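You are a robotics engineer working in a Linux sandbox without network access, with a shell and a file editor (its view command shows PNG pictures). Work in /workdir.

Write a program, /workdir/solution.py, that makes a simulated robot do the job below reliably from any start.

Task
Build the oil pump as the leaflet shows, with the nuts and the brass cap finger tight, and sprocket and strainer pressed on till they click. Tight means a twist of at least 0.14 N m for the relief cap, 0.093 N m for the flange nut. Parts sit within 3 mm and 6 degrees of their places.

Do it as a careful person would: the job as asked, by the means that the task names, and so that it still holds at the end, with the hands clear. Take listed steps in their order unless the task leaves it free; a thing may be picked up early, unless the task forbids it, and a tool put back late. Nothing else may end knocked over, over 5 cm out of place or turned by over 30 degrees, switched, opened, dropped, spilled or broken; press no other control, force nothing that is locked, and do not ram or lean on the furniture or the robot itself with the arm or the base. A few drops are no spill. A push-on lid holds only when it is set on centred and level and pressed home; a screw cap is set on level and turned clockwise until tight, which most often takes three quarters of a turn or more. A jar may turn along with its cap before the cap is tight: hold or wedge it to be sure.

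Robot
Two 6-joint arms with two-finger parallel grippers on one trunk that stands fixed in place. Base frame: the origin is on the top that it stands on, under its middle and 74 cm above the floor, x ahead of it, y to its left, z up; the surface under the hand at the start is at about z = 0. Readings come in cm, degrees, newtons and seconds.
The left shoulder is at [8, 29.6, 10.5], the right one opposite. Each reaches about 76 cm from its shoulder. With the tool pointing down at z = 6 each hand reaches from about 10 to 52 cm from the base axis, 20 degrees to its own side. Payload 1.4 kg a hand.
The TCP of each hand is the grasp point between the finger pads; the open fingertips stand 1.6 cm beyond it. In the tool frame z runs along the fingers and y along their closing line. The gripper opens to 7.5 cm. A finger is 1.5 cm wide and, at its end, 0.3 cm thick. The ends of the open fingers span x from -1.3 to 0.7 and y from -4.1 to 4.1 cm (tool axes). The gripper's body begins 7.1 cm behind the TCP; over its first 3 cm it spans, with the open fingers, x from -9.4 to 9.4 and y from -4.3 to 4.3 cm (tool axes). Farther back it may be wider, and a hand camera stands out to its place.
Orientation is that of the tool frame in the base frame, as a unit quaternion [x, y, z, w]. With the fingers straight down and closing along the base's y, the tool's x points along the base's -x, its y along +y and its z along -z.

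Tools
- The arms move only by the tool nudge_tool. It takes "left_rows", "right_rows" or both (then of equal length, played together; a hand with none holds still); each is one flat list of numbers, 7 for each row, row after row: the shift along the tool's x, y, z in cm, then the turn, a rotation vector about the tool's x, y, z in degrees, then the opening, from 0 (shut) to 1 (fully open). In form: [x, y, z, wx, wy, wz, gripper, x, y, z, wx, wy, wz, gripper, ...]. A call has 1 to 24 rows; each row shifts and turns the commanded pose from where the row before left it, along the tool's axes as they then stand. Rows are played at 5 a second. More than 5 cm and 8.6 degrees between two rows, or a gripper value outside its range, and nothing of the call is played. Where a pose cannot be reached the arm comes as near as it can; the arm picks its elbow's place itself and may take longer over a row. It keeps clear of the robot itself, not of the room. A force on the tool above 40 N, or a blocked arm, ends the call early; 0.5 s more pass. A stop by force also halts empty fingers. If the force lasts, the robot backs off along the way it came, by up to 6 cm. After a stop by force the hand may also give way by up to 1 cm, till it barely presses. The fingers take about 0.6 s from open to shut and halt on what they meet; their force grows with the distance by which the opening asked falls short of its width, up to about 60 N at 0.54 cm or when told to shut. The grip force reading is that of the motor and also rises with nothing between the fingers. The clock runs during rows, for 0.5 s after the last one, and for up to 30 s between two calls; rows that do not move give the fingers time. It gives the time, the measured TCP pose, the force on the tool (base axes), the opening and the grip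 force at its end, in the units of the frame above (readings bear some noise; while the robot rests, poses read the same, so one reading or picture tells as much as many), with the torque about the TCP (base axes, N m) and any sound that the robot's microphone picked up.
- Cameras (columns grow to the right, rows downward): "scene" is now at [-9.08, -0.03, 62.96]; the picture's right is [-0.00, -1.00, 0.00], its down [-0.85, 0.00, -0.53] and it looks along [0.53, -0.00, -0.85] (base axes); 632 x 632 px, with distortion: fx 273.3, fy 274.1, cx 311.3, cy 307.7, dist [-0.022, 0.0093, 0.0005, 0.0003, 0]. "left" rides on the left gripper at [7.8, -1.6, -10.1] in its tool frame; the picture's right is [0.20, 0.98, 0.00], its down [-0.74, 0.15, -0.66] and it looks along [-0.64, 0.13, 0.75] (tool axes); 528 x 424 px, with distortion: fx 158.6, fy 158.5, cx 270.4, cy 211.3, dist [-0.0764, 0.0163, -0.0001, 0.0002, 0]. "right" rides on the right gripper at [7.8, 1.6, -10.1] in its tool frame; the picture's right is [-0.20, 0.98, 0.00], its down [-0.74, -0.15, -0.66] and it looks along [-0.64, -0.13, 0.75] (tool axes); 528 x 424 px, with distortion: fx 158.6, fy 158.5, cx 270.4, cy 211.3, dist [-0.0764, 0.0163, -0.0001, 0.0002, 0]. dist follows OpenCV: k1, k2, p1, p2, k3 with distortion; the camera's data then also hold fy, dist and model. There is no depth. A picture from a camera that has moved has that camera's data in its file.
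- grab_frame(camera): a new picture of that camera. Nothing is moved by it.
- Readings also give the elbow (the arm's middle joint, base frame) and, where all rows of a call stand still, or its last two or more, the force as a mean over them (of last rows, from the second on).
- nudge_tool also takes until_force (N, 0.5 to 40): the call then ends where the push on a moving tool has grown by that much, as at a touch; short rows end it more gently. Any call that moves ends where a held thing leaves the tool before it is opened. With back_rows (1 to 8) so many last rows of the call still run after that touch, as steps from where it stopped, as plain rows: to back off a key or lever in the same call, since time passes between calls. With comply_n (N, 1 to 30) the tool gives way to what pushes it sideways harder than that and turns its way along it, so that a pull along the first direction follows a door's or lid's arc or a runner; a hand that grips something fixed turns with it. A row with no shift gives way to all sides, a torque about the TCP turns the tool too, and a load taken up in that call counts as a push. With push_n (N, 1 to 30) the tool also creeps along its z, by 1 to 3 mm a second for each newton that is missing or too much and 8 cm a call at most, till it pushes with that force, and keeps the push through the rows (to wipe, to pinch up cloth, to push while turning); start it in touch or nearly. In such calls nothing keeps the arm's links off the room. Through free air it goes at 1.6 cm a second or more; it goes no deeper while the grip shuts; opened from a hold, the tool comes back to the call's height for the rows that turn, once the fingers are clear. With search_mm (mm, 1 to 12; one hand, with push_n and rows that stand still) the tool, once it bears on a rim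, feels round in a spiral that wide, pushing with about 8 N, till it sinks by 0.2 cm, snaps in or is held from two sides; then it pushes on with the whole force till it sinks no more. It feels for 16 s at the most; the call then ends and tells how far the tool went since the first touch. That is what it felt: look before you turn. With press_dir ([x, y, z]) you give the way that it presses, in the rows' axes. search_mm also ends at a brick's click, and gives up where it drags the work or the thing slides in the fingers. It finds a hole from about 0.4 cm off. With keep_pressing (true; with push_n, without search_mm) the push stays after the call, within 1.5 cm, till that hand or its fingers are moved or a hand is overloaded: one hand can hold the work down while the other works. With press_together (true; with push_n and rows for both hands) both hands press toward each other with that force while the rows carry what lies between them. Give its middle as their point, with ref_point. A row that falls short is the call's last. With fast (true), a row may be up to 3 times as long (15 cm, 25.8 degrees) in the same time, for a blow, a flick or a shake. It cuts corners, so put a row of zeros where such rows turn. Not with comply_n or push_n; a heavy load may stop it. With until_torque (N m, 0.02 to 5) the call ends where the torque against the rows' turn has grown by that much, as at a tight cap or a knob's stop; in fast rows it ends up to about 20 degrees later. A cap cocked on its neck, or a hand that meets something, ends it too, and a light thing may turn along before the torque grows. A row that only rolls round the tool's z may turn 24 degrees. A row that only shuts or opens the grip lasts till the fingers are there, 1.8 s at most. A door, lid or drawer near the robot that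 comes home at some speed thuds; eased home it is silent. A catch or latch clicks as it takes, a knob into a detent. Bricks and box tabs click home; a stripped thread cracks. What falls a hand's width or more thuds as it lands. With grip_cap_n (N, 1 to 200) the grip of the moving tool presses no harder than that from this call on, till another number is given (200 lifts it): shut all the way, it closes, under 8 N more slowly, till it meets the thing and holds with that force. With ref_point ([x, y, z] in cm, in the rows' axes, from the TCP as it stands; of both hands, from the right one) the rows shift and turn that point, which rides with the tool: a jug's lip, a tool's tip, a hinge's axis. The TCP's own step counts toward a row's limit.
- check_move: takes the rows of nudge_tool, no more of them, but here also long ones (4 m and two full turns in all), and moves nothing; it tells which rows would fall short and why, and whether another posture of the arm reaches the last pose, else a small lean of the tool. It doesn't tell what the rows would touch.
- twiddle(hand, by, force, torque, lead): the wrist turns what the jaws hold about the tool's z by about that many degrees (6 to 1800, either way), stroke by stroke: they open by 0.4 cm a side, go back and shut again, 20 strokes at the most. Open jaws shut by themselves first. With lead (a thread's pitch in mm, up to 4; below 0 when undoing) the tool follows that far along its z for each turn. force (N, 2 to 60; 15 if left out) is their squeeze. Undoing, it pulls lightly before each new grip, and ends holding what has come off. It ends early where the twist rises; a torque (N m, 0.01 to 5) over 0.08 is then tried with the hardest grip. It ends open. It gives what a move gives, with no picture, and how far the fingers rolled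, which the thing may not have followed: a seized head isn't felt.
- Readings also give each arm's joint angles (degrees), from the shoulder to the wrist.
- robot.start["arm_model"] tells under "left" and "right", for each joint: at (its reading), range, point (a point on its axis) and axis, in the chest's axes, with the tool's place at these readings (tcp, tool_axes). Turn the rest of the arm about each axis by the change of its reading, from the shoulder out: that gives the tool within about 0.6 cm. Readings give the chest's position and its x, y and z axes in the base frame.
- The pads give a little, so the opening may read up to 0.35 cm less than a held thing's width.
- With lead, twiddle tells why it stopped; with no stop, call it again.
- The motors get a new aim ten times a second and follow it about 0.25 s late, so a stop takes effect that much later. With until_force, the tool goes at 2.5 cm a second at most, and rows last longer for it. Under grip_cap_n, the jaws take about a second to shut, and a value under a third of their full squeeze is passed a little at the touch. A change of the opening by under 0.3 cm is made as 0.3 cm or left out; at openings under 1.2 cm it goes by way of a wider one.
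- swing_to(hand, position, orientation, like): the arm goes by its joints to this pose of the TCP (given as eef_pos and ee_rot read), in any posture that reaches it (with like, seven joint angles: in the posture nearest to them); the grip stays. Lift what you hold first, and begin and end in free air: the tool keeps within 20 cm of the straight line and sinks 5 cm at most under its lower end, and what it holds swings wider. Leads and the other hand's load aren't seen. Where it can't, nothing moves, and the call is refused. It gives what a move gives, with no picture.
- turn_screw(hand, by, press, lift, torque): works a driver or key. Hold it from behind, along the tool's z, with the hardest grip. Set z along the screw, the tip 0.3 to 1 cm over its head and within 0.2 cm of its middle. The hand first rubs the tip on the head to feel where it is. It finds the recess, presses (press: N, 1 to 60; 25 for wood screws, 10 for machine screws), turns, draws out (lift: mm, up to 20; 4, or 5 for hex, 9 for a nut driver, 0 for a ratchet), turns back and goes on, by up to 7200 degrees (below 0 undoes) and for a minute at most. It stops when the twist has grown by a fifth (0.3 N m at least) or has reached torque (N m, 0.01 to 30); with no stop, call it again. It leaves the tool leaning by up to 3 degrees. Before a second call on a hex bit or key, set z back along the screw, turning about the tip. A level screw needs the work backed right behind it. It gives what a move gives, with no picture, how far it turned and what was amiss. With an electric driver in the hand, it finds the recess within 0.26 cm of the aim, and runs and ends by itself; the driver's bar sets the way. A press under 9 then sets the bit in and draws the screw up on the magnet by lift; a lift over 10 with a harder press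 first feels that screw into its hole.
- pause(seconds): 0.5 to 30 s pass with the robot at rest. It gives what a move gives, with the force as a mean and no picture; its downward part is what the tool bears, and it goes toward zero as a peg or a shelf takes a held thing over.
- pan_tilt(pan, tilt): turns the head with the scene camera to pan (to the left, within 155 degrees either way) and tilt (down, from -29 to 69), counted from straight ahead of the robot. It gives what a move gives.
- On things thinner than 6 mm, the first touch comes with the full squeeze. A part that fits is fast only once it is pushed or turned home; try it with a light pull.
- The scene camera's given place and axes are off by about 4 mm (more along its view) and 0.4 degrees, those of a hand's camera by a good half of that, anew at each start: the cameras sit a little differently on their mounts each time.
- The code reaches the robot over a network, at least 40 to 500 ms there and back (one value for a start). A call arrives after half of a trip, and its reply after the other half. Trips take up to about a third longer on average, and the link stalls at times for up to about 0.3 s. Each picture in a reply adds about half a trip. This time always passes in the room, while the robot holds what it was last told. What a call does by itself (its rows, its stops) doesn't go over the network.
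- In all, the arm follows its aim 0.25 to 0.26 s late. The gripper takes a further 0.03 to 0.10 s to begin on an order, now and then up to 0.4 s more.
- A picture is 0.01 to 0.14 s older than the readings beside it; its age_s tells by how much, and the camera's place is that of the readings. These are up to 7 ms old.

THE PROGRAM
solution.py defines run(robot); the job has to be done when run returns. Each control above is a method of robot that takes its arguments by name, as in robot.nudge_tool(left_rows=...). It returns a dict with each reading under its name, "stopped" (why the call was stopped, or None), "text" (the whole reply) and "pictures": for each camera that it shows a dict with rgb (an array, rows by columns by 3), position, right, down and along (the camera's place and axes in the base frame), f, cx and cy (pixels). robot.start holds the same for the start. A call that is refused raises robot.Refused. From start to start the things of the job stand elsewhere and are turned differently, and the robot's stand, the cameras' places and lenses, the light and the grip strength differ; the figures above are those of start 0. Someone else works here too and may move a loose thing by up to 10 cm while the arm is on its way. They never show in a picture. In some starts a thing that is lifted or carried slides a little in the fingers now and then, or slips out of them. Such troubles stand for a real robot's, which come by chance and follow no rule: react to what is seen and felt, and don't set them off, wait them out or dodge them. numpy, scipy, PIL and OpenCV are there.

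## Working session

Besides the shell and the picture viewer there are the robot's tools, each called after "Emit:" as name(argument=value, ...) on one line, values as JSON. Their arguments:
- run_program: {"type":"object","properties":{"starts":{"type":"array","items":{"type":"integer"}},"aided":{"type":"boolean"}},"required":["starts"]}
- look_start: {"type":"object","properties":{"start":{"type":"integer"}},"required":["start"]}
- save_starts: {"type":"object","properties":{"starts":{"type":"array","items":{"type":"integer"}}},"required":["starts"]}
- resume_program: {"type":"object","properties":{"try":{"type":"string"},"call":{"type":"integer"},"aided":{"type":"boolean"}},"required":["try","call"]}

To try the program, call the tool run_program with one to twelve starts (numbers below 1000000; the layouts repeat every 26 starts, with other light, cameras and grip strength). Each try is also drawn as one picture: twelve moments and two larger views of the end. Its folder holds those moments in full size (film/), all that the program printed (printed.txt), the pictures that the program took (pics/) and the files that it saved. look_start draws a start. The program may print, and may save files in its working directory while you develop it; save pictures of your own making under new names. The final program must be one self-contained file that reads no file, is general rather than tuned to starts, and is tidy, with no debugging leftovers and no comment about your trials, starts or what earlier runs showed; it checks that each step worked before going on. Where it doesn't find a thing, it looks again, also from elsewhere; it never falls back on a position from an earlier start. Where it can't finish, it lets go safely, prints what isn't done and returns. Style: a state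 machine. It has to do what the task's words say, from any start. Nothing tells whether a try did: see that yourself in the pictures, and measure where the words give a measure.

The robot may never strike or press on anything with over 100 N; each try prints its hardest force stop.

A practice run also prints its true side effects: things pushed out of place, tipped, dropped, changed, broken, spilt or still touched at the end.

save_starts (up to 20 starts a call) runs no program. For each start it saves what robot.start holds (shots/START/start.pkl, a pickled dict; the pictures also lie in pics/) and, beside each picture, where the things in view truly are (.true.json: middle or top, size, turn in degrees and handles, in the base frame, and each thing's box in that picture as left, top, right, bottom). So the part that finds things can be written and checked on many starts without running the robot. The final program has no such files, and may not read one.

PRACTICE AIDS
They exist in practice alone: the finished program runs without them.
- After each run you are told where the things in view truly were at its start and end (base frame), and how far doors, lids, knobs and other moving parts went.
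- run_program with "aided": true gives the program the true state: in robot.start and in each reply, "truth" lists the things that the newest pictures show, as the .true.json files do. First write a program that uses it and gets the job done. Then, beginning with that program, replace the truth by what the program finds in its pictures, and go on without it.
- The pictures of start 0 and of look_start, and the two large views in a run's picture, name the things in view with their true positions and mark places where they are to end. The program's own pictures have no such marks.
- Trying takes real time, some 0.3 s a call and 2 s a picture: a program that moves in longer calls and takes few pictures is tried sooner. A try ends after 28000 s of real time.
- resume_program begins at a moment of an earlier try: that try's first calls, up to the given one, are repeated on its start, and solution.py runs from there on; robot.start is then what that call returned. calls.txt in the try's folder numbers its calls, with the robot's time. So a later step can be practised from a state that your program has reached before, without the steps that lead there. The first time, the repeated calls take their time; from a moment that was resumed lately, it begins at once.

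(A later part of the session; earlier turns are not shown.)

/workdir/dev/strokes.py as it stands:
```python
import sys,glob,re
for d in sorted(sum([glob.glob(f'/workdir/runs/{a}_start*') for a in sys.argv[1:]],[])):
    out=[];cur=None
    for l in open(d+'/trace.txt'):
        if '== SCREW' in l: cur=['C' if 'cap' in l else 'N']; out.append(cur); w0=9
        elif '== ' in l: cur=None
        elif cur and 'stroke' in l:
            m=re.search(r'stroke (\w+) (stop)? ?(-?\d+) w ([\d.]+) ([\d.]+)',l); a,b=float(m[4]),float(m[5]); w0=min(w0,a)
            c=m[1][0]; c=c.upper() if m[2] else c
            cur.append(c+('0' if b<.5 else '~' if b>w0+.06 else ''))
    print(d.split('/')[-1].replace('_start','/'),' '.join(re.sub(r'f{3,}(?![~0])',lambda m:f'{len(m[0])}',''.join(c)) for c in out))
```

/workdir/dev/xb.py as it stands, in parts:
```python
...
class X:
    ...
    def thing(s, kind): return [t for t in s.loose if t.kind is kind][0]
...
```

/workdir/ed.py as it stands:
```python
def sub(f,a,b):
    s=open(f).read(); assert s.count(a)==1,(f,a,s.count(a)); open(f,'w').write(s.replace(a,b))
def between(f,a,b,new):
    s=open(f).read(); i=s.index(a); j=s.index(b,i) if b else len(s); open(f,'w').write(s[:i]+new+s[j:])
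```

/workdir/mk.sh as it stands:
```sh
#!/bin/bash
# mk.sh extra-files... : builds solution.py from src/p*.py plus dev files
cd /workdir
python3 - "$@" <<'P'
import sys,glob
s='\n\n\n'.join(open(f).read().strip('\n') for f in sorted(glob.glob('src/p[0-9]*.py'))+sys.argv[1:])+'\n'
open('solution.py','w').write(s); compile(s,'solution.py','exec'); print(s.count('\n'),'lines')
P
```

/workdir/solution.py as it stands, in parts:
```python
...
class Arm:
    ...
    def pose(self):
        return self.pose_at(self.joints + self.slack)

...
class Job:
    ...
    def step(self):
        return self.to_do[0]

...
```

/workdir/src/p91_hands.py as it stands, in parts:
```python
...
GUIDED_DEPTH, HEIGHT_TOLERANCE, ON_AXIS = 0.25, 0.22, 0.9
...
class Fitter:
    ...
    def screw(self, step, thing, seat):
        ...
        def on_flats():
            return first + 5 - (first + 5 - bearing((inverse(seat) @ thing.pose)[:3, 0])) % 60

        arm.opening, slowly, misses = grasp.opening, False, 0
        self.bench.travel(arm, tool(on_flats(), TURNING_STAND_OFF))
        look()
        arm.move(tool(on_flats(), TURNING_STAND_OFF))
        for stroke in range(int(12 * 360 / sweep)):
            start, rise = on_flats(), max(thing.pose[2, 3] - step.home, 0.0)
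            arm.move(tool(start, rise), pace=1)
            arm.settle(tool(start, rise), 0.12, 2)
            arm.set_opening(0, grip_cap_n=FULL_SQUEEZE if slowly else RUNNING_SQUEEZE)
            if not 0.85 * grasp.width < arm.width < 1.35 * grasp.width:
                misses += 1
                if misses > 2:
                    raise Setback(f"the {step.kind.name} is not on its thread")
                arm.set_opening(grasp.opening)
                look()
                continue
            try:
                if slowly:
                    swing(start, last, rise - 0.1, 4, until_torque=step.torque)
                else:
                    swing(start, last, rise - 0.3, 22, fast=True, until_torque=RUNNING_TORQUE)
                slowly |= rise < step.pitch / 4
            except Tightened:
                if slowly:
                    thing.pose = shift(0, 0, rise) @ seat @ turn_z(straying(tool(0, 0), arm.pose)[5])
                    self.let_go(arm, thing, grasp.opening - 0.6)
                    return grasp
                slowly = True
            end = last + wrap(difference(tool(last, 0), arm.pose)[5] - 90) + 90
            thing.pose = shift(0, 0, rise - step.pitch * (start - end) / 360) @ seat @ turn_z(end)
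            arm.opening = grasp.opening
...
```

```bash
cd /workdir && grep -n "SETBACK\|== SCREW\|== CHECK" runs/038_start158/trace.txt | tail -30; echo; awk '/== SCREW/{n++} {print n": "$0}' runs/038_start158/trace.txt | grep -E "stroke|seated|SETBACK|== " | tail -60 | cut -c1-200
```

```text
60:[362 402] == CHECK pump cover
77:[415 458] == SCREW flange nut
100:[506 598] == CHECK flange nut
126:[594 696] == SCREW flange nut
150:[695 851] !! SETBACK Setback stopped in row 5 (left hand): the held thing left the tool; the commanded pose is now the measured one ['screw:2338', 'swing:2309', '_mv:2663', 'move:1364', 'follow:1317', '_play:1335']
152:[698 854] == CHECK flange nut
154:[699 854] == SCREW flange nut
158:[709 870] !! SETBACK Setback stopped in row 6 (left hand): the held thing left the tool; the commanded pose is now the measured one ['screw:2338', 'swing:2309', '_mv:2663', 'move:1364', 'follow:1317', '_play:1335']
160:[712 874] == CHECK flange nut
162:[713 874] == SCREW flange nut
166:[723 889] !! SETBACK Setback stopped in row 5 (left hand): the held thing left the tool; the commanded pose is now the measured one ['screw:2338', 'swing:2309', '_mv:2663', 'move:1364', 'follow:1317', '_play:1335']
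168:[726 893] == CHECK flange nut
170:[727 893] == SCREW flange nut
175:[737 906] !! SETBACK Setback stopped in row 6 (left hand): the held thing left the tool; the commanded pose is now the measured one ['screw:2338', 'swing:2309', '_mv:2663', 'move:1364', 'follow:1317', '_play:1335']
177:[740 910] == CHECK flange nut

1: [504 595]    stroke slow stop -5 w 1.22 1.22 tq 0.11 [-1.3, 0.6, 0.8, 0.13] [0.0, 0.0, 0.0]
1: [506 598] == CHECK flange nut
1: [507 598]    seated [0.58, 0.58, 0.58, 0.58] (109, 5.64, [-0.0, 0.0, 0.04, -0.03, -0.02, -4.13]) ('T', [45.4, 11.5, 6.2], -100.0, 0)
1: [507 598] == SEARCH flange nut
1: [507 598] == INSPECT flange nut
1: [519 612] == TAKE flange nut
1: [531 624] == SET_DOWN flange nut
1: [545 641] == SEARCH flange nut
1: [545 641] == INSPECT flange nut
1: [558 657] == TAKE flange nut
1: [568 667] == SET_IN flange nut
1: [591 692] == LET_GO flange nut
2: [594 696] == SCREW flange nut
2: [598 701]    seated [0.73, 0.58, 0.58] (131, 6.35, [0.01, 0.01, 0.23, 0.02, 0.02, -0.79]) ('T', [42.5, 3.6, 6.9], 0.0, 0)
2: [604 710]    stroke fast  -127 w 1.22 1.22 tq -0.04 [0.5, -1.7, 2.3, 0.06] [-0.02, -0.1, 0.5]
2: [610 720]    stroke fast  180 w 1.22 1.22 tq 0.06 [5.3, -4.5, 4.3, 0.09] [-0.09, -0.2, 0.13]
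2: [613 724]    seated [0.79, 0.68, 0.69] (122, 6.29, [0.0, 0.0, 0.05, 0.02, -0.04, -2.09]) ('T', [42.5, 3.6, 6.8], 53.0, 0)
2: [617 730]    stroke fast  180 w 1.22 1.22 tq -0.02 [7.1, -5.8, 4.6, 0.08] [-0.03, -0.08, 0.36]
2: [623 741]    stroke fast  180 w 1.22 1.22 tq -0.07 [6.1, -5.0, 3.7, 0.06] [-0.2, -0.31, 0.15]
2: [626 744]    seated [0.8, 0.7, 0.71] (122, 6.18, [0.0, 0.01, 0.02, 0.0, -0.04, -3.42]) ('T', [42.5, 3.6, 6.6], 53.0, 0)
2: [631 752]    stroke fast  -180 w 1.22 1.22 tq 0.03 [-5.4, 3.9, 0.1, 0.07] [-0.02, -0.01, 0.14]
2: [638 764]    stroke fast  -180 w 1.22 1.22 tq -0.01 [-0.2, 0.3, 1.3, 0.06] [-0.09, -0.16, 0.06]
2: [641 768]    seated [0.81, 0.6, 0.6] (122, 6.07, [0.01, 0.01, 0.01, -0.02, -0.0, -4.91]) ('T', [42.5, 3.6, 6.5], 53.0, 0)
2: [645 775]    stroke fast  180 w 1.22 1.22 tq 0.07 [5.8, -5.1, 5.2, 0.1] [-0.09, -0.21, 0.34]
2: [652 786]    stroke fast  -180 w 1.22 1.22 tq -0.05 [-5.8, 3.6, 0.1, 0.09] [-0.09, -0.11, 0.11]
2: [655 789]    seated [0.79, 0.49, 0.51] (122, 5.92, [0.01, 0.0, -0.03, -0.01, -0.02, -4.58]) ('T', [42.5, 3.6, 6.4], 54.0, 0)
2: [660 796]    stroke fast  180 w 1.22 1.22 tq 0.01 [-0.3, 0.4, 2.1, 0.06] [-0.07, -0.08, 0.38]
2: [666 807]    stroke fast  180 w 1.25 1.22 tq -0.07 [-4.3, 4.5, -1.0, 0.07] [-0.17, -0.18, 0.05]
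2: [669 811]    seated [0.8, 0.48, 0.47] (111, 5.8, [0.0, -0.03, 0.02, 0.04, -0.01, 3.15]) ('T', [42.5, 3.6, 6.3], 57.0, 0)
2: [674 818]    stroke fast  180 w 1.25 1.22 tq 0.04 [5.4, -6.0, 3.5, 0.05] [-0.05, -0.2, 0.03]
2: [680 828]    stroke fast  -179 w 1.25 1.33 tq 0.07 [-5.4, 3.6, -0.3, 0.15] [-0.03, -0.01, 0.24]
2: [683 831]    seated [0.78, 0.54, 0.55] (109, 5.69, [0.0, -0.02, 0.02, 0.04, -0.01, 3.43]) ('T', [42.5, 3.6, 6.2], 68.0, 0)
2: [688 840]    stroke fast  180 w 1.33 1.33 tq 0.06 [1.5, -1.0, 0.5, 0.14] [0.04, 0.01, 0.14]
2: [695 851]    stroke fast stop -99 w 1.33 0.0 tq 0.1 [0.2, 0.4, -0.3, -0.01] [0.0, 0.0, 0.0]
2: [695 851] !! SETBACK Setback stopped in row 5 (left hand): the held thing left the tool; the commanded pose is now the measured one ['screw:2338', 'swing:2309', '_mv:2663', 'move:1364', 'follow:131
2: [695 851] == RECOVER flange nut
2: [698 854] == CHECK flange nut
2: [699 854]    seated [0.66, 0.66, 0.66, 0.66] (117, 5.68, [0.0, 0.0, 0.06, 0.02, 0.05, 2.36]) ('T', [42.5, 3.6, 6.2], 68.0, 0)
3: [699 854] == SCREW flange nut
3: [704 862]    seated [0.8, 0.66, 0.66] (102, 5.63, [0.01, -0.01, -0.05, -0.0, 0.02, 8.3]) ('T', [42.5, 3.6, 6.2], 68.0, 0)
3: [709 870]    stroke fast stop -103 w 1.3 0.0 tq 0.17 [-0.6, 0.5, 0.6, 0.05] [0.0, 0.0, 0.0]
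3: [709 870] !! SETBACK Setback stopped in row 6 (left hand): the held thing left the tool; the commanded pose is now the measured one ['screw:2338', 'swing:2309', '_mv:2663', 'move:1364', 'follow:131
3: [709 870] == RECOVER flange nut
3: [712 874] == CHECK flange nut
3: [713 874]    seated [0.65, 0.65, 0.65, 0.65] (120, 5.7, [-0.02, 0.0, 0.07, 0.02, -0.0, -1.09]) ('T', [42.5, 3.6, 6.2], 68.0, 0)
4: [713 874] == SCREW flange nut
4: [718 881]    seated [0.79, 0.53, 0.54] (109, 5.64, [0.01, -0.01, -0.06, 0.01, 0.03, 0.14]) ('T', [42.5, 3.6, 6.2], 68.0, 0)
4: [723 889]    stroke fast stop -95 w 1.33 0.0 tq 0.06 [0.1, -0.1, -0.8, 0.05] [0.0, 0.0, 0.0]
4: [723 889] !! SETBACK Setback stopped in row 5 (left hand): the held thing left the tool; the commanded pose is now the measured one ['screw:2338', 'swing:2309', '_mv:2663', 'move:1364', 'follow:131
4: [723 889] == RECOVER flange nut
4: [726 893] == CHECK flange nut
4: [727 893]    seated [0.67, 0.67, 0.68, 0.68] (117, 5.67, [0.01, 0.0, 0.03, -0.01, 0.05, 3.21]) ('T', [42.5, 3.6, 6.2], 67.0, 0)
5: [727 893] == SCREW flange nut
5: [732 898]    seated [0.71, 0.62, 0.64] (113, 5.76, [-0.02, -0.0, 0.09, 0.02, -0.03, 2.6]) ('T', [42.5, 3.6, 6.2], 67.0, 0)
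5: [737 906]    stroke fast stop -102 w 1.28 0.0 tq -0.04 [-1.9, 0.7, 0.1, -0.03] [0.0, 0.0, 0.0]
5: [737 906] !! SETBACK Setback stopped in row 6 (left hand): the held thing left the tool; the commanded pose is now the measured one ['screw:2338', 'swing:2309', '_mv:2663', 'move:1364', 'follow:131
5: [737 906] == RECOVER flange nut
5: [740 910] == CHECK flange nut
5: [741 910]    seated [0.66, 0.66, 0.65, 0.64] (112, 5.65, [-0.02, 0.03, -0.11, -0.02, -0.05, 0.67]) ('T', [42.5, 3.6, 6.2], 67.0, 0)
5: [741 910] == FINISH flange nut
```

```bash
cd /workdir && grep -n "STEPS" -B3 -A22 src/p35_kinds.py | cut -c1-140 | head -90; python3 dev/strokes.py 037 038
```

```text
92-        return shift(0, 0, self.clear + 0.8 - self.home), turn_z(-FIRST_TURN * bool(self.pitch))
93-
94-
95:STEPS = (Step(LONG, SHAFTS[0], 4.8, 3.4, 1.8, 1.2, 1.2, 14),
96-         Step(SHORT, SHAFTS[1], 4.8, 3.4, 1.8, 1.2, 1.2, 14),
97-         Step(LID, (0, 0), 8.6, 7.0, 5.4, 4.8, 4.8, 14),
98-         *(Step(FLANGE_NUT, stud, 6.95, 6.95, 6.7, 6.35, 5.6, pitch=0.125, torque=0.2) for stud in STUDS),
99-         Step(RELIEF_PISTON, VALVE, 5.57, 5.57, 3.2, 2.6, 2.6, 26),
100-         Step(RELIEF_SPRING, VALVE, 6.8, 6.8, 5.0, 4.6, 4.6, 5),
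101-         Step(RELIEF_CAP, VALVE, 7.3, 5.7, 5.72, 5.5, 4.83, pitch=0.15, torque=0.3),
102-         Step(DRIVE, SHAFTS[0], 8.6, 8.6, 7.8, 7.2, 7.1, 34, clicks=True),
103-         Step(FILTER, PORT, 4.8, 4.8, 4.05, 3.45, 3.3, 34, clicks=True))
104-
105-
106-@dataclass(eq=False)
107-class Thing:
108-    """Something on the bench, which the arms keep leeway from; while it is carried, its pose is in the tool frame."""
109-    solid: Solid
110-    pose: np.ndarray
111-    kind: Kind = None
112-    support: float = 1.0
113-    certain: bool = True
114-    leeway: float = 0.0
115-
116-    @property
117-    def middle(self):
037/1013 N17FS N11f~5FS N11FS C5FS
037/157 N17FS N35S N11FS C5FS
037/160 N11F~S N11F~S N11F~S C5FS
037/163 N11FS N11FS N11FS C5FS
037/166 N11FS N11FS N11FS C5FS
037/169 N11FS N11F~S N11FS
038/158 N11FS N11f~f~F0 NF0 NF0 NF0
038/169 N11FS N11FS N11FS C5FS
038/171 N11FS N11FS N11FS C5FS
038/174 N11FS N11FS N11FS C5FS
038/178 N11FS N11FS N11FS C6FS
038/180 N17FS N35FS N11FS C17S
```

```bash
cd /workdir && python3 - <<'P'
from ed import sub
sub('src/p91_hands.py', """                slowly |= rise < step.pitch / 4
""", "")
sub('src/p91_hands.py', """            start, rise = on_flats(), max(thing.pose[2, 3] - step.home, 0.0)
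""", """            start, rise = on_flats(), max(thing.pose[2, 3] - step.home, 0.0)
            slowly |= rise < (step.pitch / 2 if stroke else HEIGHT_TOLERANCE)
""")
P
sed -n 296,333p src/p91_hands.py; ./mk.sh; awk 'length>120' solution.py | wc -l; cp solution.py bak/solution_0125.py; cp -r src bak/src_0125; grep -n -i -E "start [0-9]|trial|run [0-9]|debug|truth|open\(|todo|earlier" solution.py | head; python3 -m pyflakes solution.py 2>&1 | head
```

```text
        arm.opening, slowly, misses = grasp.opening, False, 0
        self.bench.travel(arm, tool(on_flats(), TURNING_STAND_OFF))
        look()
        arm.move(tool(on_flats(), TURNING_STAND_OFF))
        for stroke in range(int(12 * 360 / sweep)):
            start, rise = on_flats(), max(thing.pose[2, 3] - step.home, 0.0)
            slowly |= rise < (step.pitch / 2 if stroke else HEIGHT_TOLERANCE)
            arm.move(tool(start, rise), pace=1)
            arm.settle(tool(start, rise), 0.12, 2)
            arm.set_opening(0, grip_cap_n=FULL_SQUEEZE if slowly else RUNNING_SQUEEZE)
            if not 0.85 * grasp.width < arm.width < 1.35 * grasp.width:
                misses += 1
                if misses > 2:
                    raise Setback(f"the {step.kind.name} is not on its thread")
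                arm.set_opening(grasp.opening)
                look()
                continue
            try:
                if slowly:
                    swing(start, last, rise - 0.1, 4, until_torque=step.torque)
                else:
                    swing(start, last, rise - 0.3, 22, fast=True, until_torque=RUNNING_TORQUE)
            except Tightened:
                if slowly:
                    thing.pose = shift(0, 0, rise) @ seat @ turn_z(straying(tool(0, 0), arm.pose)[5])
                    self.let_go(arm, thing, grasp.opening - 0.6)
                    return grasp
                slowly = True
            end = last + wrap(difference(tool(last, 0), arm.pose)[5] - 90) + 90
            thing.pose = shift(0, 0, rise - step.pitch * (start - end) / 360) @ seat @ turn_z(end)
            arm.opening = grasp.opening
            arm.move(tool(end, rise), tool(end, rise))
            swing(end, on_flats(), rise, 22, fast=True)
            if slowly or stroke % 2:
                look()
        raise Setback(f"the {step.kind.name} does not get tight")
2585 lines
0
python3.13: No module named pyflakes
```

```bash
cd /workdir && ./mk.sh dev/trace.py
```

```text
2680 lines
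```

Emit:
run_program(starts=[158,181,182,183,184,185,186,187], aided=true)

```text
start 158: the program ran to its end; ended at 2056 s after 1580 calls; force stops 0; side effects: none; picture: runs/039_start158/film.png
truly, at the start (base frame, cm): long shaft gear middle [62.7, 13.5, 3.7], turned 51.0 degrees; short shaft gear middle [49.8, -3.2, 2.4], turned 22.0 degrees; pump cover middle [47.6, 28.7, 1.1], turned -80.0 degrees; relief piston middle [21.0, -8.7, 2.1], turned -157.0 degrees; relief spring middle [26.2, 8.7, 1.3], turned -29.0 degrees; flange nut middle [11.2, -11.7, 0.6], turned -165.0 degrees; flange nut middle [33.1, -20.1, 0.6], turned 93.0 degrees; flange nut middle [36.5, -13.1, 0.6], turned 10.0 degrees; relief cap middle [34.4, -2.5, 1.5], turned -142.0 degrees; drive sprocket middle [25.9, 17.4, 0.7], turned 150.0 degrees; oil strainer middle [55.6, 43.4, 1.6], turned 58.0 degrees; leaflet middle [63.0, -14.5, 13.3], turned -131.0 degrees; engine oil bottle middle [23.3, -58.7, 10.2], turned -134.0 degrees
truly, at the end (base frame, cm): pump cover middle [42.4, 8.6, 5.9], turned -136.0 degrees; flange nut middle [45.4, 11.5, 6.2], turned -99.0 degrees; flange nut middle [37.5, 8.6, 6.2], turned 119.0 degrees; flange nut middle [42.5, 3.6, 6.2], turned 4.0 degrees; relief cap middle [36.6, 2.7, 6.3], turned -134.0 degrees; drive sprocket middle [42.8, 8.9, 7.8], turned 156.0 degrees; oil strainer middle [47.7, 5.2, 7.0], turned -86.0 degrees; engine oil bottle middle [23.3, -58.7, 10.2], turned -134.0 degrees; leaflet middle [63.0, -14.5, 13.3], turned -131.0 degrees
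Setback in SET_IN: the right arm is too short
Setback in TAKE: the short shaft gear is no longer where it was seen
Setback in INSPECT: there is no short shaft gear to be gripped where it was seen
Setback in SEARCH: the right arm has no free way
Setback in INSPECT: there is no short shaft gear to be gripped where it was seen
Setback in INSPECT: there is no short shaft gear to be gripped where it was seen
Setback in INSPECT: there is no short shaft gear to be gripped where it was seen
The pump is built.

start 181: the program ran to its end; ended at 2029 s after 1780 calls; force stops 0; side effects: none; picture: runs/039_start181/film.png
truly, at the start (base frame, cm): long shaft gear middle [45.0, 26.0, 3.7], turned -137.0 degrees; short shaft gear middle [55.2, 33.6, 2.4], turned 79.0 degrees; pump cover middle [72.5, 7.7, 1.1], turned -176.0 degrees; relief piston middle [20.8, 10.0, 2.1], turned 172.0 degrees; relief spring middle [24.6, -8.6, 1.3], turned 19.0 degrees; flange nut middle [0.9, -13.4, 0.6], turned -166.0 degrees; flange nut middle [39.9, -12.0, 0.6], turned 18.0 degrees; flange nut middle [43.6, -9.0, 0.6], turned -27.0 degrees; relief cap middle [30.1, 13.7, 1.5], turned -53.0 degrees; drive sprocket middle [62.2, 38.8, 0.7], turned -133.0 degrees; oil strainer middle [45.7, -3.0, 2.1], turned 145.0 degrees; leaflet middle [52.4, -20.6, 13.3], turned -133.0 degrees; engine oil bottle middle [19.8, -62.2, 10.2], turned -134.0 degrees
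truly, at the end (base frame, cm): long shaft gear middle [39.3, 5.4, 4.9], turned -166.0 degrees; pump cover middle [38.9, 5.0, 5.9], turned -135.0 degrees; flange nut middle [41.9, 7.9, 6.2], turned -112.0 degrees; flange nut middle [34.0, 5.0, 6.2], turned 51.0 degrees; flange nut middle [39.0, 0.1, 6.2], turned -23.0 degrees; relief cap middle [33.1, -0.8, 6.3], turned -65.0 degrees; drive sprocket middle [39.3, 5.4, 7.8], turned 175.0 degrees; oil strainer middle [44.1, 1.7, 7.0], turned -146.0 degrees; leaflet middle [52.4, -20.6, 13.3], turned -133.0 degrees; engine oil bottle middle [19.8, -62.2, 10.2], turned -134.0 degrees
Setback in INSPECT: there is no pump cover to be gripped where it was seen
Setback in SET_IN: the flange nut does not go in
The pump is built.

start 182: the program ran to its end; ended at 1946 s after 1321 calls; force stops 0; side effects: none; picture: runs/039_start182/film.png
truly, at the start (base frame, cm): long shaft gear middle [14.6, 24.0, 3.7], turned -78.0 degrees; short shaft gear middle [13.3, 7.3, 2.4], turned -135.0 degrees; pump cover middle [37.5, 17.2, 1.1], turned 117.0 degrees; relief piston middle [69.6, -10.8, 2.1], turned -21.0 degrees; relief spring middle [55.5, 1.4, 1.3], turned 81.0 degrees; flange nut middle [58.2, -31.9, 0.6], turned -19.0 degrees; flange nut middle [51.7, 4.5, 0.6], turned -164.0 degrees; flange nut middle [30.1, -27.9, 0.6], turned 170.0 degrees; relief cap middle [39.0, -36.0, 1.5], turned 34.0 degrees; drive sprocket middle [23.9, -20.0, 0.7], turned -66.0 degrees; oil strainer middle [30.6, -14.5, 1.6], turned -6.0 degrees; leaflet middle [61.4, 18.6, 13.3], turned -45.0 degrees
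truly, at the end (base frame, cm): long shaft gear middle [37.1, -3.1, 4.9], turned -107.0 degrees; pump cover middle [37.5, -3.5, 5.9], turned -46.0 degrees; flange nut middle [42.4, -3.5, 6.2], turned 23.0 degrees; flange nut middle [34.5, -0.6, 6.2], turned -171.0 degrees; flange nut middle [37.4, -8.4, 6.2], turned -158.0 degrees; relief cap middle [43.3, -9.3, 6.3], turned 90.0 degrees; drive sprocket middle [37.1, -3.1, 7.8], turned -20.0 degrees; oil strainer middle [40.7, 1.7, 7.0], turned -119.0 degrees; leaflet middle [61.4, 18.6, 13.3], turned -45.0 degrees
Setback in INSPECT: there is no relief piston to be gripped where it was seen
Setback in INSPECT: there is no relief piston to be gripped where it was seen
Setback in SET_IN: stopped in row 6 (left hand): the held thing left the tool; the commanded pose is now the measured one
Setback in SET_IN: stopped in row 1 (left hand): the held thing left the tool; the commanded pose is now the measured one
The pump is built.

start 183: the program ran to its end; ended at 1549 s after 1426 calls; force stops 0; side effects: none; picture: runs/039_start183/film.png
truly, at the start (base frame, cm): long shaft gear middle [44.3, 28.4, 3.7], turned 141.0 degrees; short shaft gear middle [43.7, 39.7, 2.4], turned -168.0 degrees; pump cover middle [31.3, 22.6, 1.1], turned 113.0 degrees; relief piston middle [30.6, 10.3, 2.1], turned 84.0 degrees; relief spring middle [43.4, 1.3, 1.3], turned -78.0 degrees; flange nut middle [28.1, -21.4, 0.6], turned 66.0 degrees; flange nut middle [30.8, -0.9, 0.6], turned 85.0 degrees; flange nut middle [44.4, -4.9, 0.6], turned 163.0 degrees; relief cap middle [34.3, -17.4, 1.5], turned 73.0 degrees; drive sprocket middle [65.4, 39.5, 0.7], turned -50.0 degrees; oil strainer middle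 [60.5, 9.9, 1.6], turned -29.0 degrees; engine oil bottle middle [30.4, -51.6, 10.2], turned -134.0 degrees; leaflet middle [62.9, -12.3, 13.3], turned -128.0 degrees
truly, at the end (base frame, cm): long shaft gear middle [49.9, 16.0, 4.9], turned 115.0 degrees; short shaft gear middle [47.6, 13.7, 3.6], turned 174.0 degrees; pump cover middle [49.5, 15.6, 5.9], turned -135.0 degrees; flange nut middle [44.6, 15.6, 6.2], turned 76.0 degrees; flange nut middle [52.5, 18.5, 6.2], turned 110.0 degrees; flange nut middle [49.6, 10.7, 6.2], turned 161.0 degrees; relief cap middle [43.7, 9.8, 6.3], turned 91.0 degrees; drive sprocket middle [49.9, 16.0, 7.8], turned -66.0 degrees; oil strainer middle [54.7, 12.3, 7.0], turned 69.0 degrees; engine oil bottle middle [30.4, -51.6, 10.2], turned -134.0 degrees
Setback in TAKE: stopped in row 3 (left hand): the held thing left the tool; the commanded pose is now the measured one
Setback in TAKE: the pump cover is no longer where it was seen
Setback in INSPECT: there is no pump cover to be gripped where it was seen
Setback in SET_IN: the flange nut does not go in
The pump is built.

start 184: the program ran to its end; ended at 1245 s after 1148 calls; force stops 0; side effects: none; picture: runs/039_start184/film.png
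truly, at the start (base frame, cm): long shaft gear middle [62.7, 13.5, 3.7], turned 51.0 degrees; short shaft gear middle [49.8, -3.2, 2.4], turned 22.0 degrees; pump cover middle [47.6, 28.7, 1.1], turned -80.0 degrees; relief piston middle [21.0, -8.7, 2.1], turned -157.0 degrees; relief spring middle [26.2, 8.7, 1.3], turned -29.0 degrees; flange nut middle [11.2, -11.7, 0.6], turned -165.0 degrees; flange nut middle [33.1, -20.1, 0.6], turned 93.0 degrees; flange nut middle [36.5, -13.1, 0.6], turned 10.0 degrees; relief cap middle [34.4, -2.5, 1.5], turned -142.0 degrees; drive sprocket middle [25.9, 17.4, 0.7], turned 150.0 degrees; oil strainer middle [55.6, 43.4, 1.6], turned 58.0 degrees; leaflet middle [63.0, -14.5, 13.3], turned -131.0 degrees; engine oil bottle middle [23.3, -58.7, 10.2], turned -134.0 degrees
truly, at the end (base frame, cm): pump cover middle [42.5, 8.5, 5.9], turned -135.0 degrees; flange nut middle [45.4, 11.5, 6.2], turned -94.0 degrees; flange nut middle [42.5, 3.6, 6.2], turned 106.0 degrees; flange nut middle [37.5, 8.6, 6.2], turned 37.0 degrees; relief cap middle [36.6, 2.7, 6.3], turned -165.0 degrees; drive sprocket middle [42.9, 8.9, 7.8], turned 155.0 degrees; oil strainer middle [47.7, 5.2, 7.0], turned -159.0 degrees; engine oil bottle middle [23.3, -58.7, 10.2], turned -134.0 degrees; leaflet middle [63.0, -14.5, 13.3], turned -131.0 degrees
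The pump is built.

start 185: the program ran to its end; ended at 1341 s after 1197 calls; force stops 0; side effects: none; picture: runs/039_start185/film.png
truly, at the start (base frame, cm): long shaft gear middle [49.3, 2.9, 3.7], turned -45.0 degrees; short shaft gear middle [27.2, 40.6, 2.4], turned -40.0 degrees; pump cover middle [26.3, 14.6, 1.1], turned 173.0 degrees; relief piston middle [17.2, 7.4, 2.1], turned -85.0 degrees; relief spring middle [43.9, 1.8, 1.3], turned 49.0 degrees; flange nut middle [52.4, -37.7, 0.6], turned 74.0 degrees; flange nut middle [48.5, -3.6, 0.6], turned 26.0 degrees; flange nut middle [2.6, -16.7, 0.6], turned 14.0 degrees; relief cap middle [32.5, -16.2, 1.5], turned 160.0 degrees; drive sprocket middle [12.9, 19.8, 0.7], turned -69.0 degrees; oil strainer middle [24.9, -8.4, 2.0], turned 20.0 degrees; leaflet middle [64.0, -1.2, 13.3], turned -89.0 degrees; engine oil bottle middle [68.0, -60.0, 10.2], turned -89.0 degrees; white grease can middle [68.0, 62.0, 9.7], turned -89.0 degrees; white grease can cap middle [68.0, 62.0, 18.7], turned -89.0 degrees
truly, at the end (base frame, cm): long shaft gear middle [34.0, 1.6, 4.9], turned -48.0 degrees; pump cover middle [34.0, 1.0, 5.9], turned -90.0 degrees; flange nut middle [37.5, -2.4, 6.2], turned 93.0 degrees; flange nut middle [34.0, 5.2, 6.2], turned 57.0 degrees; flange nut middle [30.5, -2.4, 6.2], turned 37.0 degrees; relief cap middle [34.0, -7.2, 6.3], turned 151.0 degrees; drive sprocket middle [34.0, 1.6, 7.8], turned -145.0 degrees; oil strainer middle [40.0, 2.4, 7.0], turned 124.0 degrees
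The pump is built.

start 186: the program ran to its end; ended at 1197 s after 1015 calls; force stops 0; side effects: none; picture: runs/039_start186/film.png
truly, at the start (base frame, cm): long shaft gear middle [49.5, 51.1, 3.7], turned 104.0 degrees; short shaft gear middle [19.5, 37.4, 2.4], turned 118.0 degrees; pump cover middle [32.2, 61.7, 1.1], turned -41.0 degrees; relief piston middle [32.4, 1.5, 2.1], turned 100.0 degrees; relief spring middle [29.0, 9.2, 1.3], turned 85.0 degrees; flange nut middle [22.5, 29.4, 0.6], turned -74.0 degrees; flange nut middle [56.7, 24.9, 0.6], turned -127.0 degrees; flange nut middle [50.7, 14.3, 0.6], turned 132.0 degrees; relief cap middle [17.8, 9.5, 1.5], turned 90.0 degrees; drive sprocket middle [41.6, 49.1, 0.8], turned -122.0 degrees; oil strainer middle [53.1, 39.9, 1.6], turned -26.0 degrees; engine oil bottle middle [73.0, -25.0, 10.2], turned -89.0 degrees
truly, at the end (base frame, cm): long shaft gear middle [39.0, 36.6, 4.9], turned 88.0 degrees; pump cover middle [39.0, 36.1, 5.9], turned -91.0 degrees; flange nut middle [42.5, 32.6, 6.2], turned -116.0 degrees; flange nut middle [35.5, 32.6, 6.2], turned -117.0 degrees; flange nut middle [39.0, 40.2, 6.2], turned -163.0 degrees; relief cap middle [39.0, 27.8, 6.3], turned 136.0 degrees; drive sprocket middle [39.0, 36.6, 7.8], turned -139.0 degrees; oil strainer middle [45.0, 37.4, 7.0], turned -142.0 degrees
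The pump is built.

start 187: the program ran to its end; ended at 1240 s after 1118 calls; force stops 0; side effects: none; picture: runs/039_start187/film.png
truly, at the start (base frame, cm): long shaft gear middle [24.0, 29.6, 3.7], turned -173.0 degrees; short shaft gear middle [34.3, 22.9, 2.4], turned -34.0 degrees; pump cover middle [17.2, -3.8, 1.1], turned -3.0 degrees; relief piston middle [38.8, -9.6, 2.1], turned 21.0 degrees; relief spring middle [31.5, -39.0, 1.3], turned 174.0 degrees; flange nut middle [26.3, -12.6, 0.6], turned -72.0 degrees; flange nut middle [20.4, -16.5, 0.6], turned -150.0 degrees; flange nut middle [20.4, -23.5, 0.6], turned 163.0 degrees; relief cap middle [21.9, -29.7, 1.5], turned 11.0 degrees; drive sprocket middle [32.1, 37.6, 0.7], turned 127.0 degrees; oil strainer middle [49.3, 26.2, 1.6], turned -147.0 degrees; leaflet middle [70.1, 6.9, 13.3], turned -87.0 degrees; engine oil bottle middle [73.0, -55.0, 10.2], turned -89.0 degrees
truly, at the end (base frame, cm): long shaft gear middle [39.0, 6.6, 4.9], turned 129.0 degrees; pump cover middle [39.0, 6.0, 5.9], turned -90.0 degrees; flange nut middle [35.5, 2.6, 6.2], turned -52.0 degrees; flange nut middle [39.0, 10.2, 6.2], turned -98.0 degrees; flange nut middle [42.5, 2.6, 6.2], turned -125.0 degrees; relief cap middle [39.0, -2.2, 6.3], turned 106.0 degrees; drive sprocket middle [39.0, 6.6, 7.8], turned 85.0 degrees; oil strainer middle [45.0, 7.4, 7.0], turned -94.0 degrees
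The pump is built.
```

```bash
cd /workdir && ./mk.sh && python3 dev/strokes.py 039; grep -n "" runs/039_start158/trace.txt | sed -n 1,110p | grep -v "bearings\|    bear" | cut -c1-260
```

```text
2585 lines
039/158 N11F~S N11FS N11FS C4sS
039/181 Nff~15S N17S N11FS C5S
039/182 N11S N17S N11S C4sS
039/183 N17FS N6f~9sS N11F~S C5S
039/184 N11S N11FS N11S C5S
039/185 N11S N11FS N11S C4sS
039/186 N11F~S N11F~S N11F~S~ C5S
039/187 N11S N16sS N11S C5S
1:[0 0] == GET_READY long shaft gear
4:[52 58]   body [41.47, 7.84] -134.83 [[-0.2, 0.0, 0.1, 0.8, -1.0, 2.1, 0.0, -0.0, -0.3, -0.0, -0.9], [-0.3, 0.3, 0.3, 4.7, -0.6, 1.0, 1.7, 0.5, -0.3, 0.0, -0.7]]
5:[52 58] == SEARCH long shaft gear
6:[64 71]   inspect [34.0, -3.0] left [('relief cap', [34.22, -2.48, 1.44], 0, 0.64)]
7:[72 80]   inspect [36.0, -12.0] left [('flange nut', [36.34, -13.15, 0.52], 0, 0.66)]
8:[80 90]   inspect [33.0, -19.0] left [('flange nut', [32.96, -20.26, 0.52], 0, 0.65)]
10:[88 99]   inspect [21.0, -9.0] left [('relief piston', [20.7, -8.93, 2.11], 0, 0.48)]
11:[96 106]   inspect [11.0, -11.0] left [('flange nut', [10.87, -12.03, 0.53], 0, 0.67)]
12:[104 116]   inspect [26.0, 9.0] left [('relief spring', [26.02, 8.65, 1.3], 0, 0.78)]
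13:[112 124]   inspect [25.0, 17.0] left [('drive sprocket', [25.56, 17.43, 0.72], 0, 0.59)]
14:[120 135]   inspect [46.0, 28.0] left [('pump cover', [47.21, 28.93, 1.12], 0, 0.69)]
15:[128 143]   inspect [54.0, 43.0] left [('oil strainer', [56.0, 44.04, 1.69], 76, 0.72)]
16:[132 150]   inspect [61.0, 64.0] left []
17:[136 154]   inspect [75.0, 50.0] left []
20:[144 162]   inspect [63.0, 13.0] left [('long shaft gear', [63.39, 14.07, 3.71], 0, 0.65)]
21:[152 173]   inspect [51.0, -3.0] left [('short shaft gear', [49.65, -3.12, 2.4], 0, 0.67)]
22:[152 173] == INSPECT long shaft gear
25:[163 189]   inspect [63.0, 14.0] left [('long shaft gear', [63.72, 13.85, 3.7], 0, 0.68)]
26:[165 194]   grasp left lean 37.5 w 1.4 3.2 merit 3.28 q [17.0, 49.0, 56.0, 32.0, 92.0, 1.0] [32.0, 8.0, 114.0, 15.0, 91.0, 1.0] to [42.6, 8.98, 1.2]
27:[165 194] == TAKE long shaft gear
28:[177 206]   took [0.63, 0.63, 0.63, 0.63, 0.6] 1.3 slip [0.16, 0.0, 0.01]
29:[177 206] == SET_IN long shaft gear
30:[180 210]    inhand [0.65, 0.66, 0.66] 1.3 [-0.09, 0.01, -0.05, -0.02, -0.12, 0.2]
31:[190 218]    inhand [0.65, 0.65, 0.65] 1.3 [-0.0, -0.0, -0.02, -0.04, -0.28, 0.08]
32:[201 229]    lowered [0.03, -0.02, 0.25] -> [0.11, -0.03, -2.41, -0.57, -1.27, -0.03] [-5.0, 3.5, 14.3, 0.04]
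33:[202 229]    inhand [0.67, 0.68, 0.69] 1.3 [0.0, 0.0, -0.01, 0.01, 0.26, -0.17]
34:[202 229]    height 1.21 0.16 1.0 ('T', [42.9, 8.9, 4.9], 36.0, 0)
35:[202 229] == LET_GO long shaft gear
36:[205 233] == CHECK long shaft gear
37:[206 233]    seated [0.72, 0.59, 0.72, 0.59] (195, 1.19, [0.01, 0.02, -0.01, -0.13, 0.06, -0.14]) ('T', [42.9, 8.9, 4.9], 36.0, 0)
38:[206 233] == SEARCH short shaft gear
39:[206 233] == INSPECT short shaft gear
41:[216 245]   inspect [50.0, -3.0] right [('short shaft gear', [49.61, -3.08, 2.4], 0, 0.73)]
42:[218 249]   grasp right lean 22.5 w 1.4 3.2 merit 3.33 q [32.0, 45.0, 58.0, 53.0, 89.0, -7.0] [47.0, 42.0, 60.0, 54.0, 89.0, -6.0] to [40.35, 6.71, 1.2]
43:[218 249] == TAKE short shaft gear
44:[229 260]   took [0.74, 0.74, 0.74, 0.74, 0.72] 1.28 slip [0.08, 0.0, 0.11]
45:[229 260] == SET_IN short shaft gear
46:[232 264]    inhand [0.4, 0.41, 0.4] 1.28 [0.06, -0.03, 0.01, 0.11, 0.04, -0.7]
47:[234 266]    TWOVIEW [0.4, 0.42, 0.43, 0.42, 0.42, 0.51, 0.31, 0.3, 0.43, 0.43, 0.41, 0.43, 0.4, 0.45] [0.01, -0.03, -0.23, 0.21, 1.95, -4.04] [39.4, 6.75, 9.78] ('T', [39.7, 6.9, 9.7], 44.0, 2)
48:[246 278]    inhand [0.46, 0.46, 0.46] 1.28 [0.02, 0.02, 0.0, -0.03, 0.15, -0.44]
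49:[253 284]    lowered [-0.01, 0.0, 0.24] -> [0.01, 0.19, -0.16, 1.62, -1.13, 0.17] [-2.9, -4.1, 2.4, 0.0]
50:[254 284]    inhand [0.47, 0.49, 0.48] 1.28 [0.0, 0.02, -0.0, -0.05, 0.08, -0.37]
51:[254 284]    height 3.37 0.18 3.24 ('T', [40.6, 7.0, 5.7], 40.0, 4)
56:[259 292]    inhand [0.47, 0.47, 0.47] 1.28 [0.0, 0.01, -0.01, -0.04, -0.04, -0.36]
57:[259 292]    height 3.34 0.14 3.23 ('T', [40.6, 6.9, 5.7], 40.0, 5)
58:[266 298]    inhand [0.52, 0.53, 0.54] 1.28 [0.01, 0.01, -0.0, -0.05, -0.27, -0.1]
59:[277 308]    lowered [-0.02, 0.04, 0.47] -> [0.02, 0.19, -0.1, 1.57, -1.26, 0.02] [3.5, 2.1, 8.4, -0.05]
60:[278 308]    inhand [0.52, 0.53, 0.53] 1.28 [0.0, 0.01, -0.01, -0.05, -0.25, -0.18]
61:[278 308]    height 3.41 0.16 3.3 ('T', [40.7, 6.9, 5.7], 46.0, 5)
69:[286 319]    inhand [0.46, 0.5, 0.48] 1.28 [-0.01, 0.02, 0.01, -0.0, -0.14, 0.46]
70:[286 319]    height 2.35 0.77 2.27 ('T', [40.6, 6.6, 4.9], 44.0, 19)
76:[292 328]    inhand [0.48, 0.51, 0.5] 1.28 [-0.01, 0.01, 0.01, 0.01, -0.08, 0.12]
77:[292 328]    height 2.34 0.71 2.29 ('T', [40.6, 6.6, 4.9], 44.0, 19)
78:[299 334]    inhand [0.27, 0.29, 0.32] 1.28 [-0.03, -0.02, -0.01, 0.03, -0.1, -0.63]
79:[309 344]    lowered [-0.18, -0.17, 0.2] -> [-0.23, -0.08, -0.52, 0.36, 0.17, 0.12] [2.9, 2.1, 7.6, 0.05]
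80:[310 344]    inhand [0.39, 0.38, 0.39] 1.28 [-0.02, -0.02, -0.0, 0.01, -0.24, -0.49]
81:[310 344]    height 2.92 0.38 2.89 ('T', [40.8, 6.9, 5.5], 34.0, 18)
88:[317 354]    inhand [0.38, 0.42, 0.42] 1.28 [-0.04, 0.02, -0.0, -0.01, -0.03, 0.28]
89:[317 354]    height 2.36 1.05 2.29 ('T', [40.5, 6.6, 5.0], 28.0, 27)
90:[324 361]    inhand [0.4, 0.41, 0.41] 1.28 [-0.01, 0.0, -0.01, 0.02, -0.09, -0.01]
91:[332 368]    lowered [-0.59, -0.61, 0.05] -> [-0.61, -0.58, -0.31, -0.77, 1.13, -0.07] [0.3, -0.5, 4.0, 0.03]
92:[333 368]    inhand [0.41, 0.43, 0.43] 1.28 [0.01, 0.01, 0.01, 0.0, -0.07, 0.13]
93:[333 368]    height 3.1 0.72 3.07 ('T', [40.5, 7.1, 5.7], 52.0, 26)
99:[339 378]    inhand [0.38, 0.44, 0.44] 1.28 [-0.01, 0.01, 0.01, 0.0, -0.1, 0.15]
100:[339 378]    height 3.01 0.77 2.97 ('T', [40.5, 7.0, 5.7], 49.0, 28)
101:[346 385]    inhand [0.32, 0.34, 0.37] 1.28 [0.01, 0.0, 0.0, 0.01, 0.09, 0.12]
102:[348 386]    TWOVIEW [0.32, 0.34, 0.38, 0.32, 0.33, 0.36, 0.72, 0.71, 0.71, 0.7, 0.32, 0.34, 0.28, 0.39] [-0.03, 0.01, -0.01, -0.62, -27.91, -1.03] [40.72, 8.16, 10.88] ('T', [40.9, 8.1, 10.9], 35.0, 29)
103:[348 386] !! SETBACK Setback the right arm is too short ['set_in:2243', 'bring:2156', '_mv:2661', 'move:1364', 'follow:1315', '_path:1283']
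104:[348 386] == RECOVER short shaft gear
105:[351 390] == SET_DOWN short shaft gear
106:[355 395]    inhand [0.74, 0.75, 0.75] 1.28 [0.0, 0.0, 0.02, -0.17, -0.35, 0.14]
107:[366 405]    lowered [0.13, -0.14, 0.22] -> [0.13, -0.05, -0.07, 0.11, -0.4, 0.02] [2.2, 3.0, 5.5, 0.06]
108:[369 409] == SEARCH short shaft gear
109:[369 409] == INSPECT short shaft gear
110:[380 424]   inspect [26.0, -1.0] left [('short shaft gear', [25.84, -0.98, 2.39], 0, 0.71)]
```

```bash
cd /workdir && grep -n "" runs/039_start158/trace.txt | sed -n 110,175p | grep -v "bearings\|    bear" | cut -c1-260; grep -n "stroke slow" runs/039_start18[2567]/trace.txt | cut -c10-150
```

```text
110:[380 424]   inspect [26.0, -1.0] left [('short shaft gear', [25.84, -0.98, 2.39], 0, 0.71)]
111:[382 429]   grasp left lean 7.5 w 1.4 3.2 merit 4.89 q [60.0, 23.0, 90.0, 53.0, 90.0, 2.0] [36.0, 33.0, 74.0, 60.0, 92.0, 10.0] to [40.35, 6.71, 1.2]
112:[382 429] == TAKE short shaft gear
113:[386 432] !! SETBACK Setback the short shaft gear is no longer where it was seen ['take:2075', 'find_again:2049']
114:[386 432] == RECOVER short shaft gear
115:[389 436] == SEARCH short shaft gear
116:[389 436] == INSPECT short shaft gear
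117:[408 472]   inspect [26.0, -1.0] right [('short shaft gear', [23.73, 4.5, 2.15], 130, 0.68)]
118:[410 490]   grasp right lean 120.0 w 3.7 5.5 merit -3.87 q [72.0, 41.0, 74.0, 68.0, 103.0, -36.0] [59.0, 5.0, 127.0, 15.0, 92.0, -22.0] to [25.38, -3.32, 1.84]
119:[410 490] == TAKE short shaft gear
120:[422 504]   took [0.72, 0.72, 0.72, 0.73, 0.63] 3.65 slip [0.03, -0.0, 0.09]
121:[422 504] == SET_DOWN short shaft gear
122:[425 507]    inhand [0.7, 0.71, 0.71] 3.65 [0.02, -0.01, 0.02, -0.01, -0.22, -0.09]
123:[437 518]    lowered [-0.14, -0.12, 0.15] -> [0.23, 0.48, -0.21, 1.91, -1.14, 0.09] [0.4, 0.3, 3.7, -0.03]
124:[440 522] == SEARCH short shaft gear
125:[453 537]   inspect [54.0, 40.0] left [('oil strainer', [55.8, 43.87, 1.66], 76, 0.72)]
126:[461 557]   inspect [-16.0, -3.0] right []
127:[461 557] == INSPECT short shaft gear
128:[461 557]   inspect [26.0, -1.0] None []
129:[461 557] !! SETBACK Setback there is no short shaft gear to be gripped where it was seen []
130:[461 557] == RECOVER short shaft gear
131:[464 569] == SEARCH short shaft gear
132:[464 569] !! SETBACK NoWay the right arm has no free way ['search:2005', 'park:1591', 'route:1570', 'clear_way:1565']
133:[464 569] == RECOVER short shaft gear
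134:[467 573] == SEARCH short shaft gear
135:[480 594]   inspect [53.0, 40.0] left [('oil strainer', [55.67, 43.85, 1.65], 76, 0.73)]
136:[487 612]   inspect [-16.0, -3.0] right []
137:[487 612] == INSPECT short shaft gear
138:[487 612]   inspect [26.0, -1.0] None []
139:[487 612] !! SETBACK Setback there is no short shaft gear to be gripped where it was seen []
140:[487 612] == RECOVER short shaft gear
141:[490 624] == SEARCH short shaft gear
142:[503 644]   inspect [54.0, 40.0] left [('oil strainer', [55.66, 43.84, 1.6], 76, 0.72)]
143:[510 662]   inspect [-16.0, -3.0] right []
144:[510 662] == INSPECT short shaft gear
145:[510 662]   inspect [26.0, -1.0] None []
146:[510 662] !! SETBACK Setback there is no short shaft gear to be gripped where it was seen []
147:[510 662] == RECOVER short shaft gear
148:[513 674] == SEARCH short shaft gear
149:[528 695]   inspect [53.0, 40.0] left [('oil strainer', [55.67, 43.8, 1.63], 76, 0.72)]
150:[532 701]   inspect [73.0, 49.0] left []
151:[536 705]   inspect [60.0, 64.0] left []
152:[543 720]   inspect [-16.0, -3.0] right []
153:[543 720] == INSPECT short shaft gear
154:[554 738]   inspect [26.0, -1.0] left [('short shaft gear', [26.06, -0.2, 1.8], 92, 0.5)]
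155:[556 744]   grasp left lean 82.5 w 1.4 2.5 merit -4.4 q [69.0, 38.0, 79.0, 63.0, 99.0, -33.0] [60.0, 6.0, 122.0, 13.0, 86.0, -13.0] to [25.53, 0.75, 0.47]
156:[556 744] == TAKE short shaft gear
157:[568 755]   took [0.59, 0.59, 0.59, 0.59, 0.57] 1.28 slip [0.05, -0.0, 0.17]
158:[568 755] == SET_DOWN short shaft gear
159:[571 759]    inhand [0.56, 0.56, 0.56] 1.28 [0.13, -0.0, 0.06, 0.06, -0.21, -0.11]
160:[582 769]    lowered [-0.24, 0.14, 0.13] -> [0.25, -0.47, -0.24, -0.79, 0.05, -0.27] [-0.6, -0.5, 3.6, -0.02]
161:[585 773] == SEARCH short shaft gear
162:[599 790]   inspect [53.0, 40.0] left [('oil strainer', [55.77, 43.95, 1.67], 76, 0.71)]
163:[606 810]   inspect [-16.0, -3.0] right []
164:[606 810] == INSPECT short shaft gear
165:[606 810]   inspect [26.0, -1.0] None []
166:[606 810] !! SETBACK Setback there is no short shaft gear to be gripped where it was seen []
167:[606 810] == RECOVER short shaft gear
168:[609 821] == SEARCH short shaft gear
169:[622 841]   inspect [54.0, 40.0] left [('oil strainer', [55.83, 43.9, 1.65], 76, 0.72)]
170:[629 858]   inspect [-16.0, -3.0] right []
171:[629 858] == INSPECT short shaft gear
172:[649 895]   inspect [26.0, -1.0] right [('short shaft gear', [26.26, -1.37, 2.0], 49, 0.69)]
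173:[651 902]   grasp right lean 30.0 w 1.4 3.2 merit -0.59 q [39.0, -1.0, 134.0, 21.0, 77.0, 88.0] [47.0, 34.0, 76.0, 39.0, 88.0, -6.0] to [40.35, 6.71, 1.2]
174:[651 902] == TAKE short shaft gear
175:[661 913]   took [0.71, 0.71, 0.71, 0.71, 0.65] 1.28 slip [-0.1, 0.0, -0.04]
start182/trace.txt:112:[495 713]    stroke slow stop -157 w 1.19 1.19 tq -0.02 [0.7, 1.2, 0.3, -0.06] [0.0, 0.0, 0.0]
start182/trace.txt:158:[670 986]    stroke slow stop -73 w 1.21 1.19 tq 0.01 [-0.1, 0.3, 0.5, -0.02] [0.0, 0.0, 0.0]
start182/trace.txt:195:[805 1205]    stroke slow stop -161 w 1.19 1.19 tq 0.04 [-2.5, -0.9, -1.1, -0.09] [0.0, 0.0, 0.0]
start182/trace.txt:294:[1104 1632]    stroke slow  180 w 2.55 2.55 tq 0.0 [1.1, -0.9, 1.5, 0.1] [-0.02, -0.06, 0.13]
start182/trace.txt:296:[1112 1653]    stroke slow stop -148 w 2.55 2.55 tq 0.02 [5.0, 2.6, 1.4, -0.03] [0.0, 0.0, 0.0]
start185/trace.txt:96:[462 511]    stroke slow stop -115 w 1.2 1.2 tq 0.04 [0.9, -1.6, -0.1, 0.03] [0.0, 0.0, 0.0]
start185/trace.txt:134:[600 689]    stroke slow stop -2 w 1.21 1.2 tq 0.09 [1.0, 0.0, 3.4, -0.02] [0.0, 0.0, 0.0]
start185/trace.txt:179:[775 912]    stroke slow stop -162 w 1.2 1.2 tq -0.03 [-1.2, -0.2, 0.3, -0.04] [0.0, 0.0, 0.0]
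start185/trace.txt:273:[1025 1155]    stroke slow  180 w 2.56 2.56 tq 0.0 [1.8, 0.4, 1.9, 0.07] [0.11, -0.03, -0.02]
start185/trace.txt:275:[1033 1172]    stroke slow stop -158 w 2.56 2.57 tq -0.01 [-4.2, -2.8, -0.3, 0.01] [0.0, 0.0, 0.0]
start186/trace.txt:103:[446 507]    stroke slow stop -5 w 1.22 1.22 tq 0.14 [-2.1, -3.3, 0.2, 0.18] [0.0, 0.0, 0.0]
start186/trace.txt:141:[580 685]    stroke slow stop -4 w 1.22 1.22 tq 0.11 [1.8, 0.2, 1.4, 0.15] [0.0, 0.0, 0.0]
start186/trace.txt:179:[708 858]    stroke slow stop -5 w 1.29 1.29 tq 0.05 [1.2, 1.1, 0.7, 0.13] [0.0, 0.0, 0.0]
start186/trace.txt:248:[911 1088]    stroke slow stop -132 w 2.55 2.55 tq 0.02 [-2.1, -0.7, 0.1, -0.02] [0.0, 0.0, 0.0]
start187/trace.txt:97:[440 467]    stroke slow stop -156 w 1.2 1.2 tq 0.01 [-0.4, -0.8, 0.3, -0.07] [0.0, 0.0, 0.0]
start187/trace.txt:141:[600 672]    stroke slow  -120 w 1.2 1.2 tq -0.03 [-7.3, 5.6, 0.3, 0.03] [0.01, -0.03, -0.14]
start187/trace.txt:143:[607 683]    stroke slow stop -91 w 1.2 1.2 tq 0.0 [0.2, 0.7, 0.6, 0.06] [0.0, 0.0, 0.0]
start187/trace.txt:180:[747 861]    stroke slow stop -161 w 1.2 1.2 tq 0.06 [-0.1, 0.2, -0.7, 0.03] [0.0, 0.0, 0.0]
start187/trace.txt:254:[963 1087]    stroke slow stop -146 w 2.57 2.57 tq 0.02 [-4.4, -2.9, 0.0, -0.08] [0.0, 0.0, 0.0]
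```

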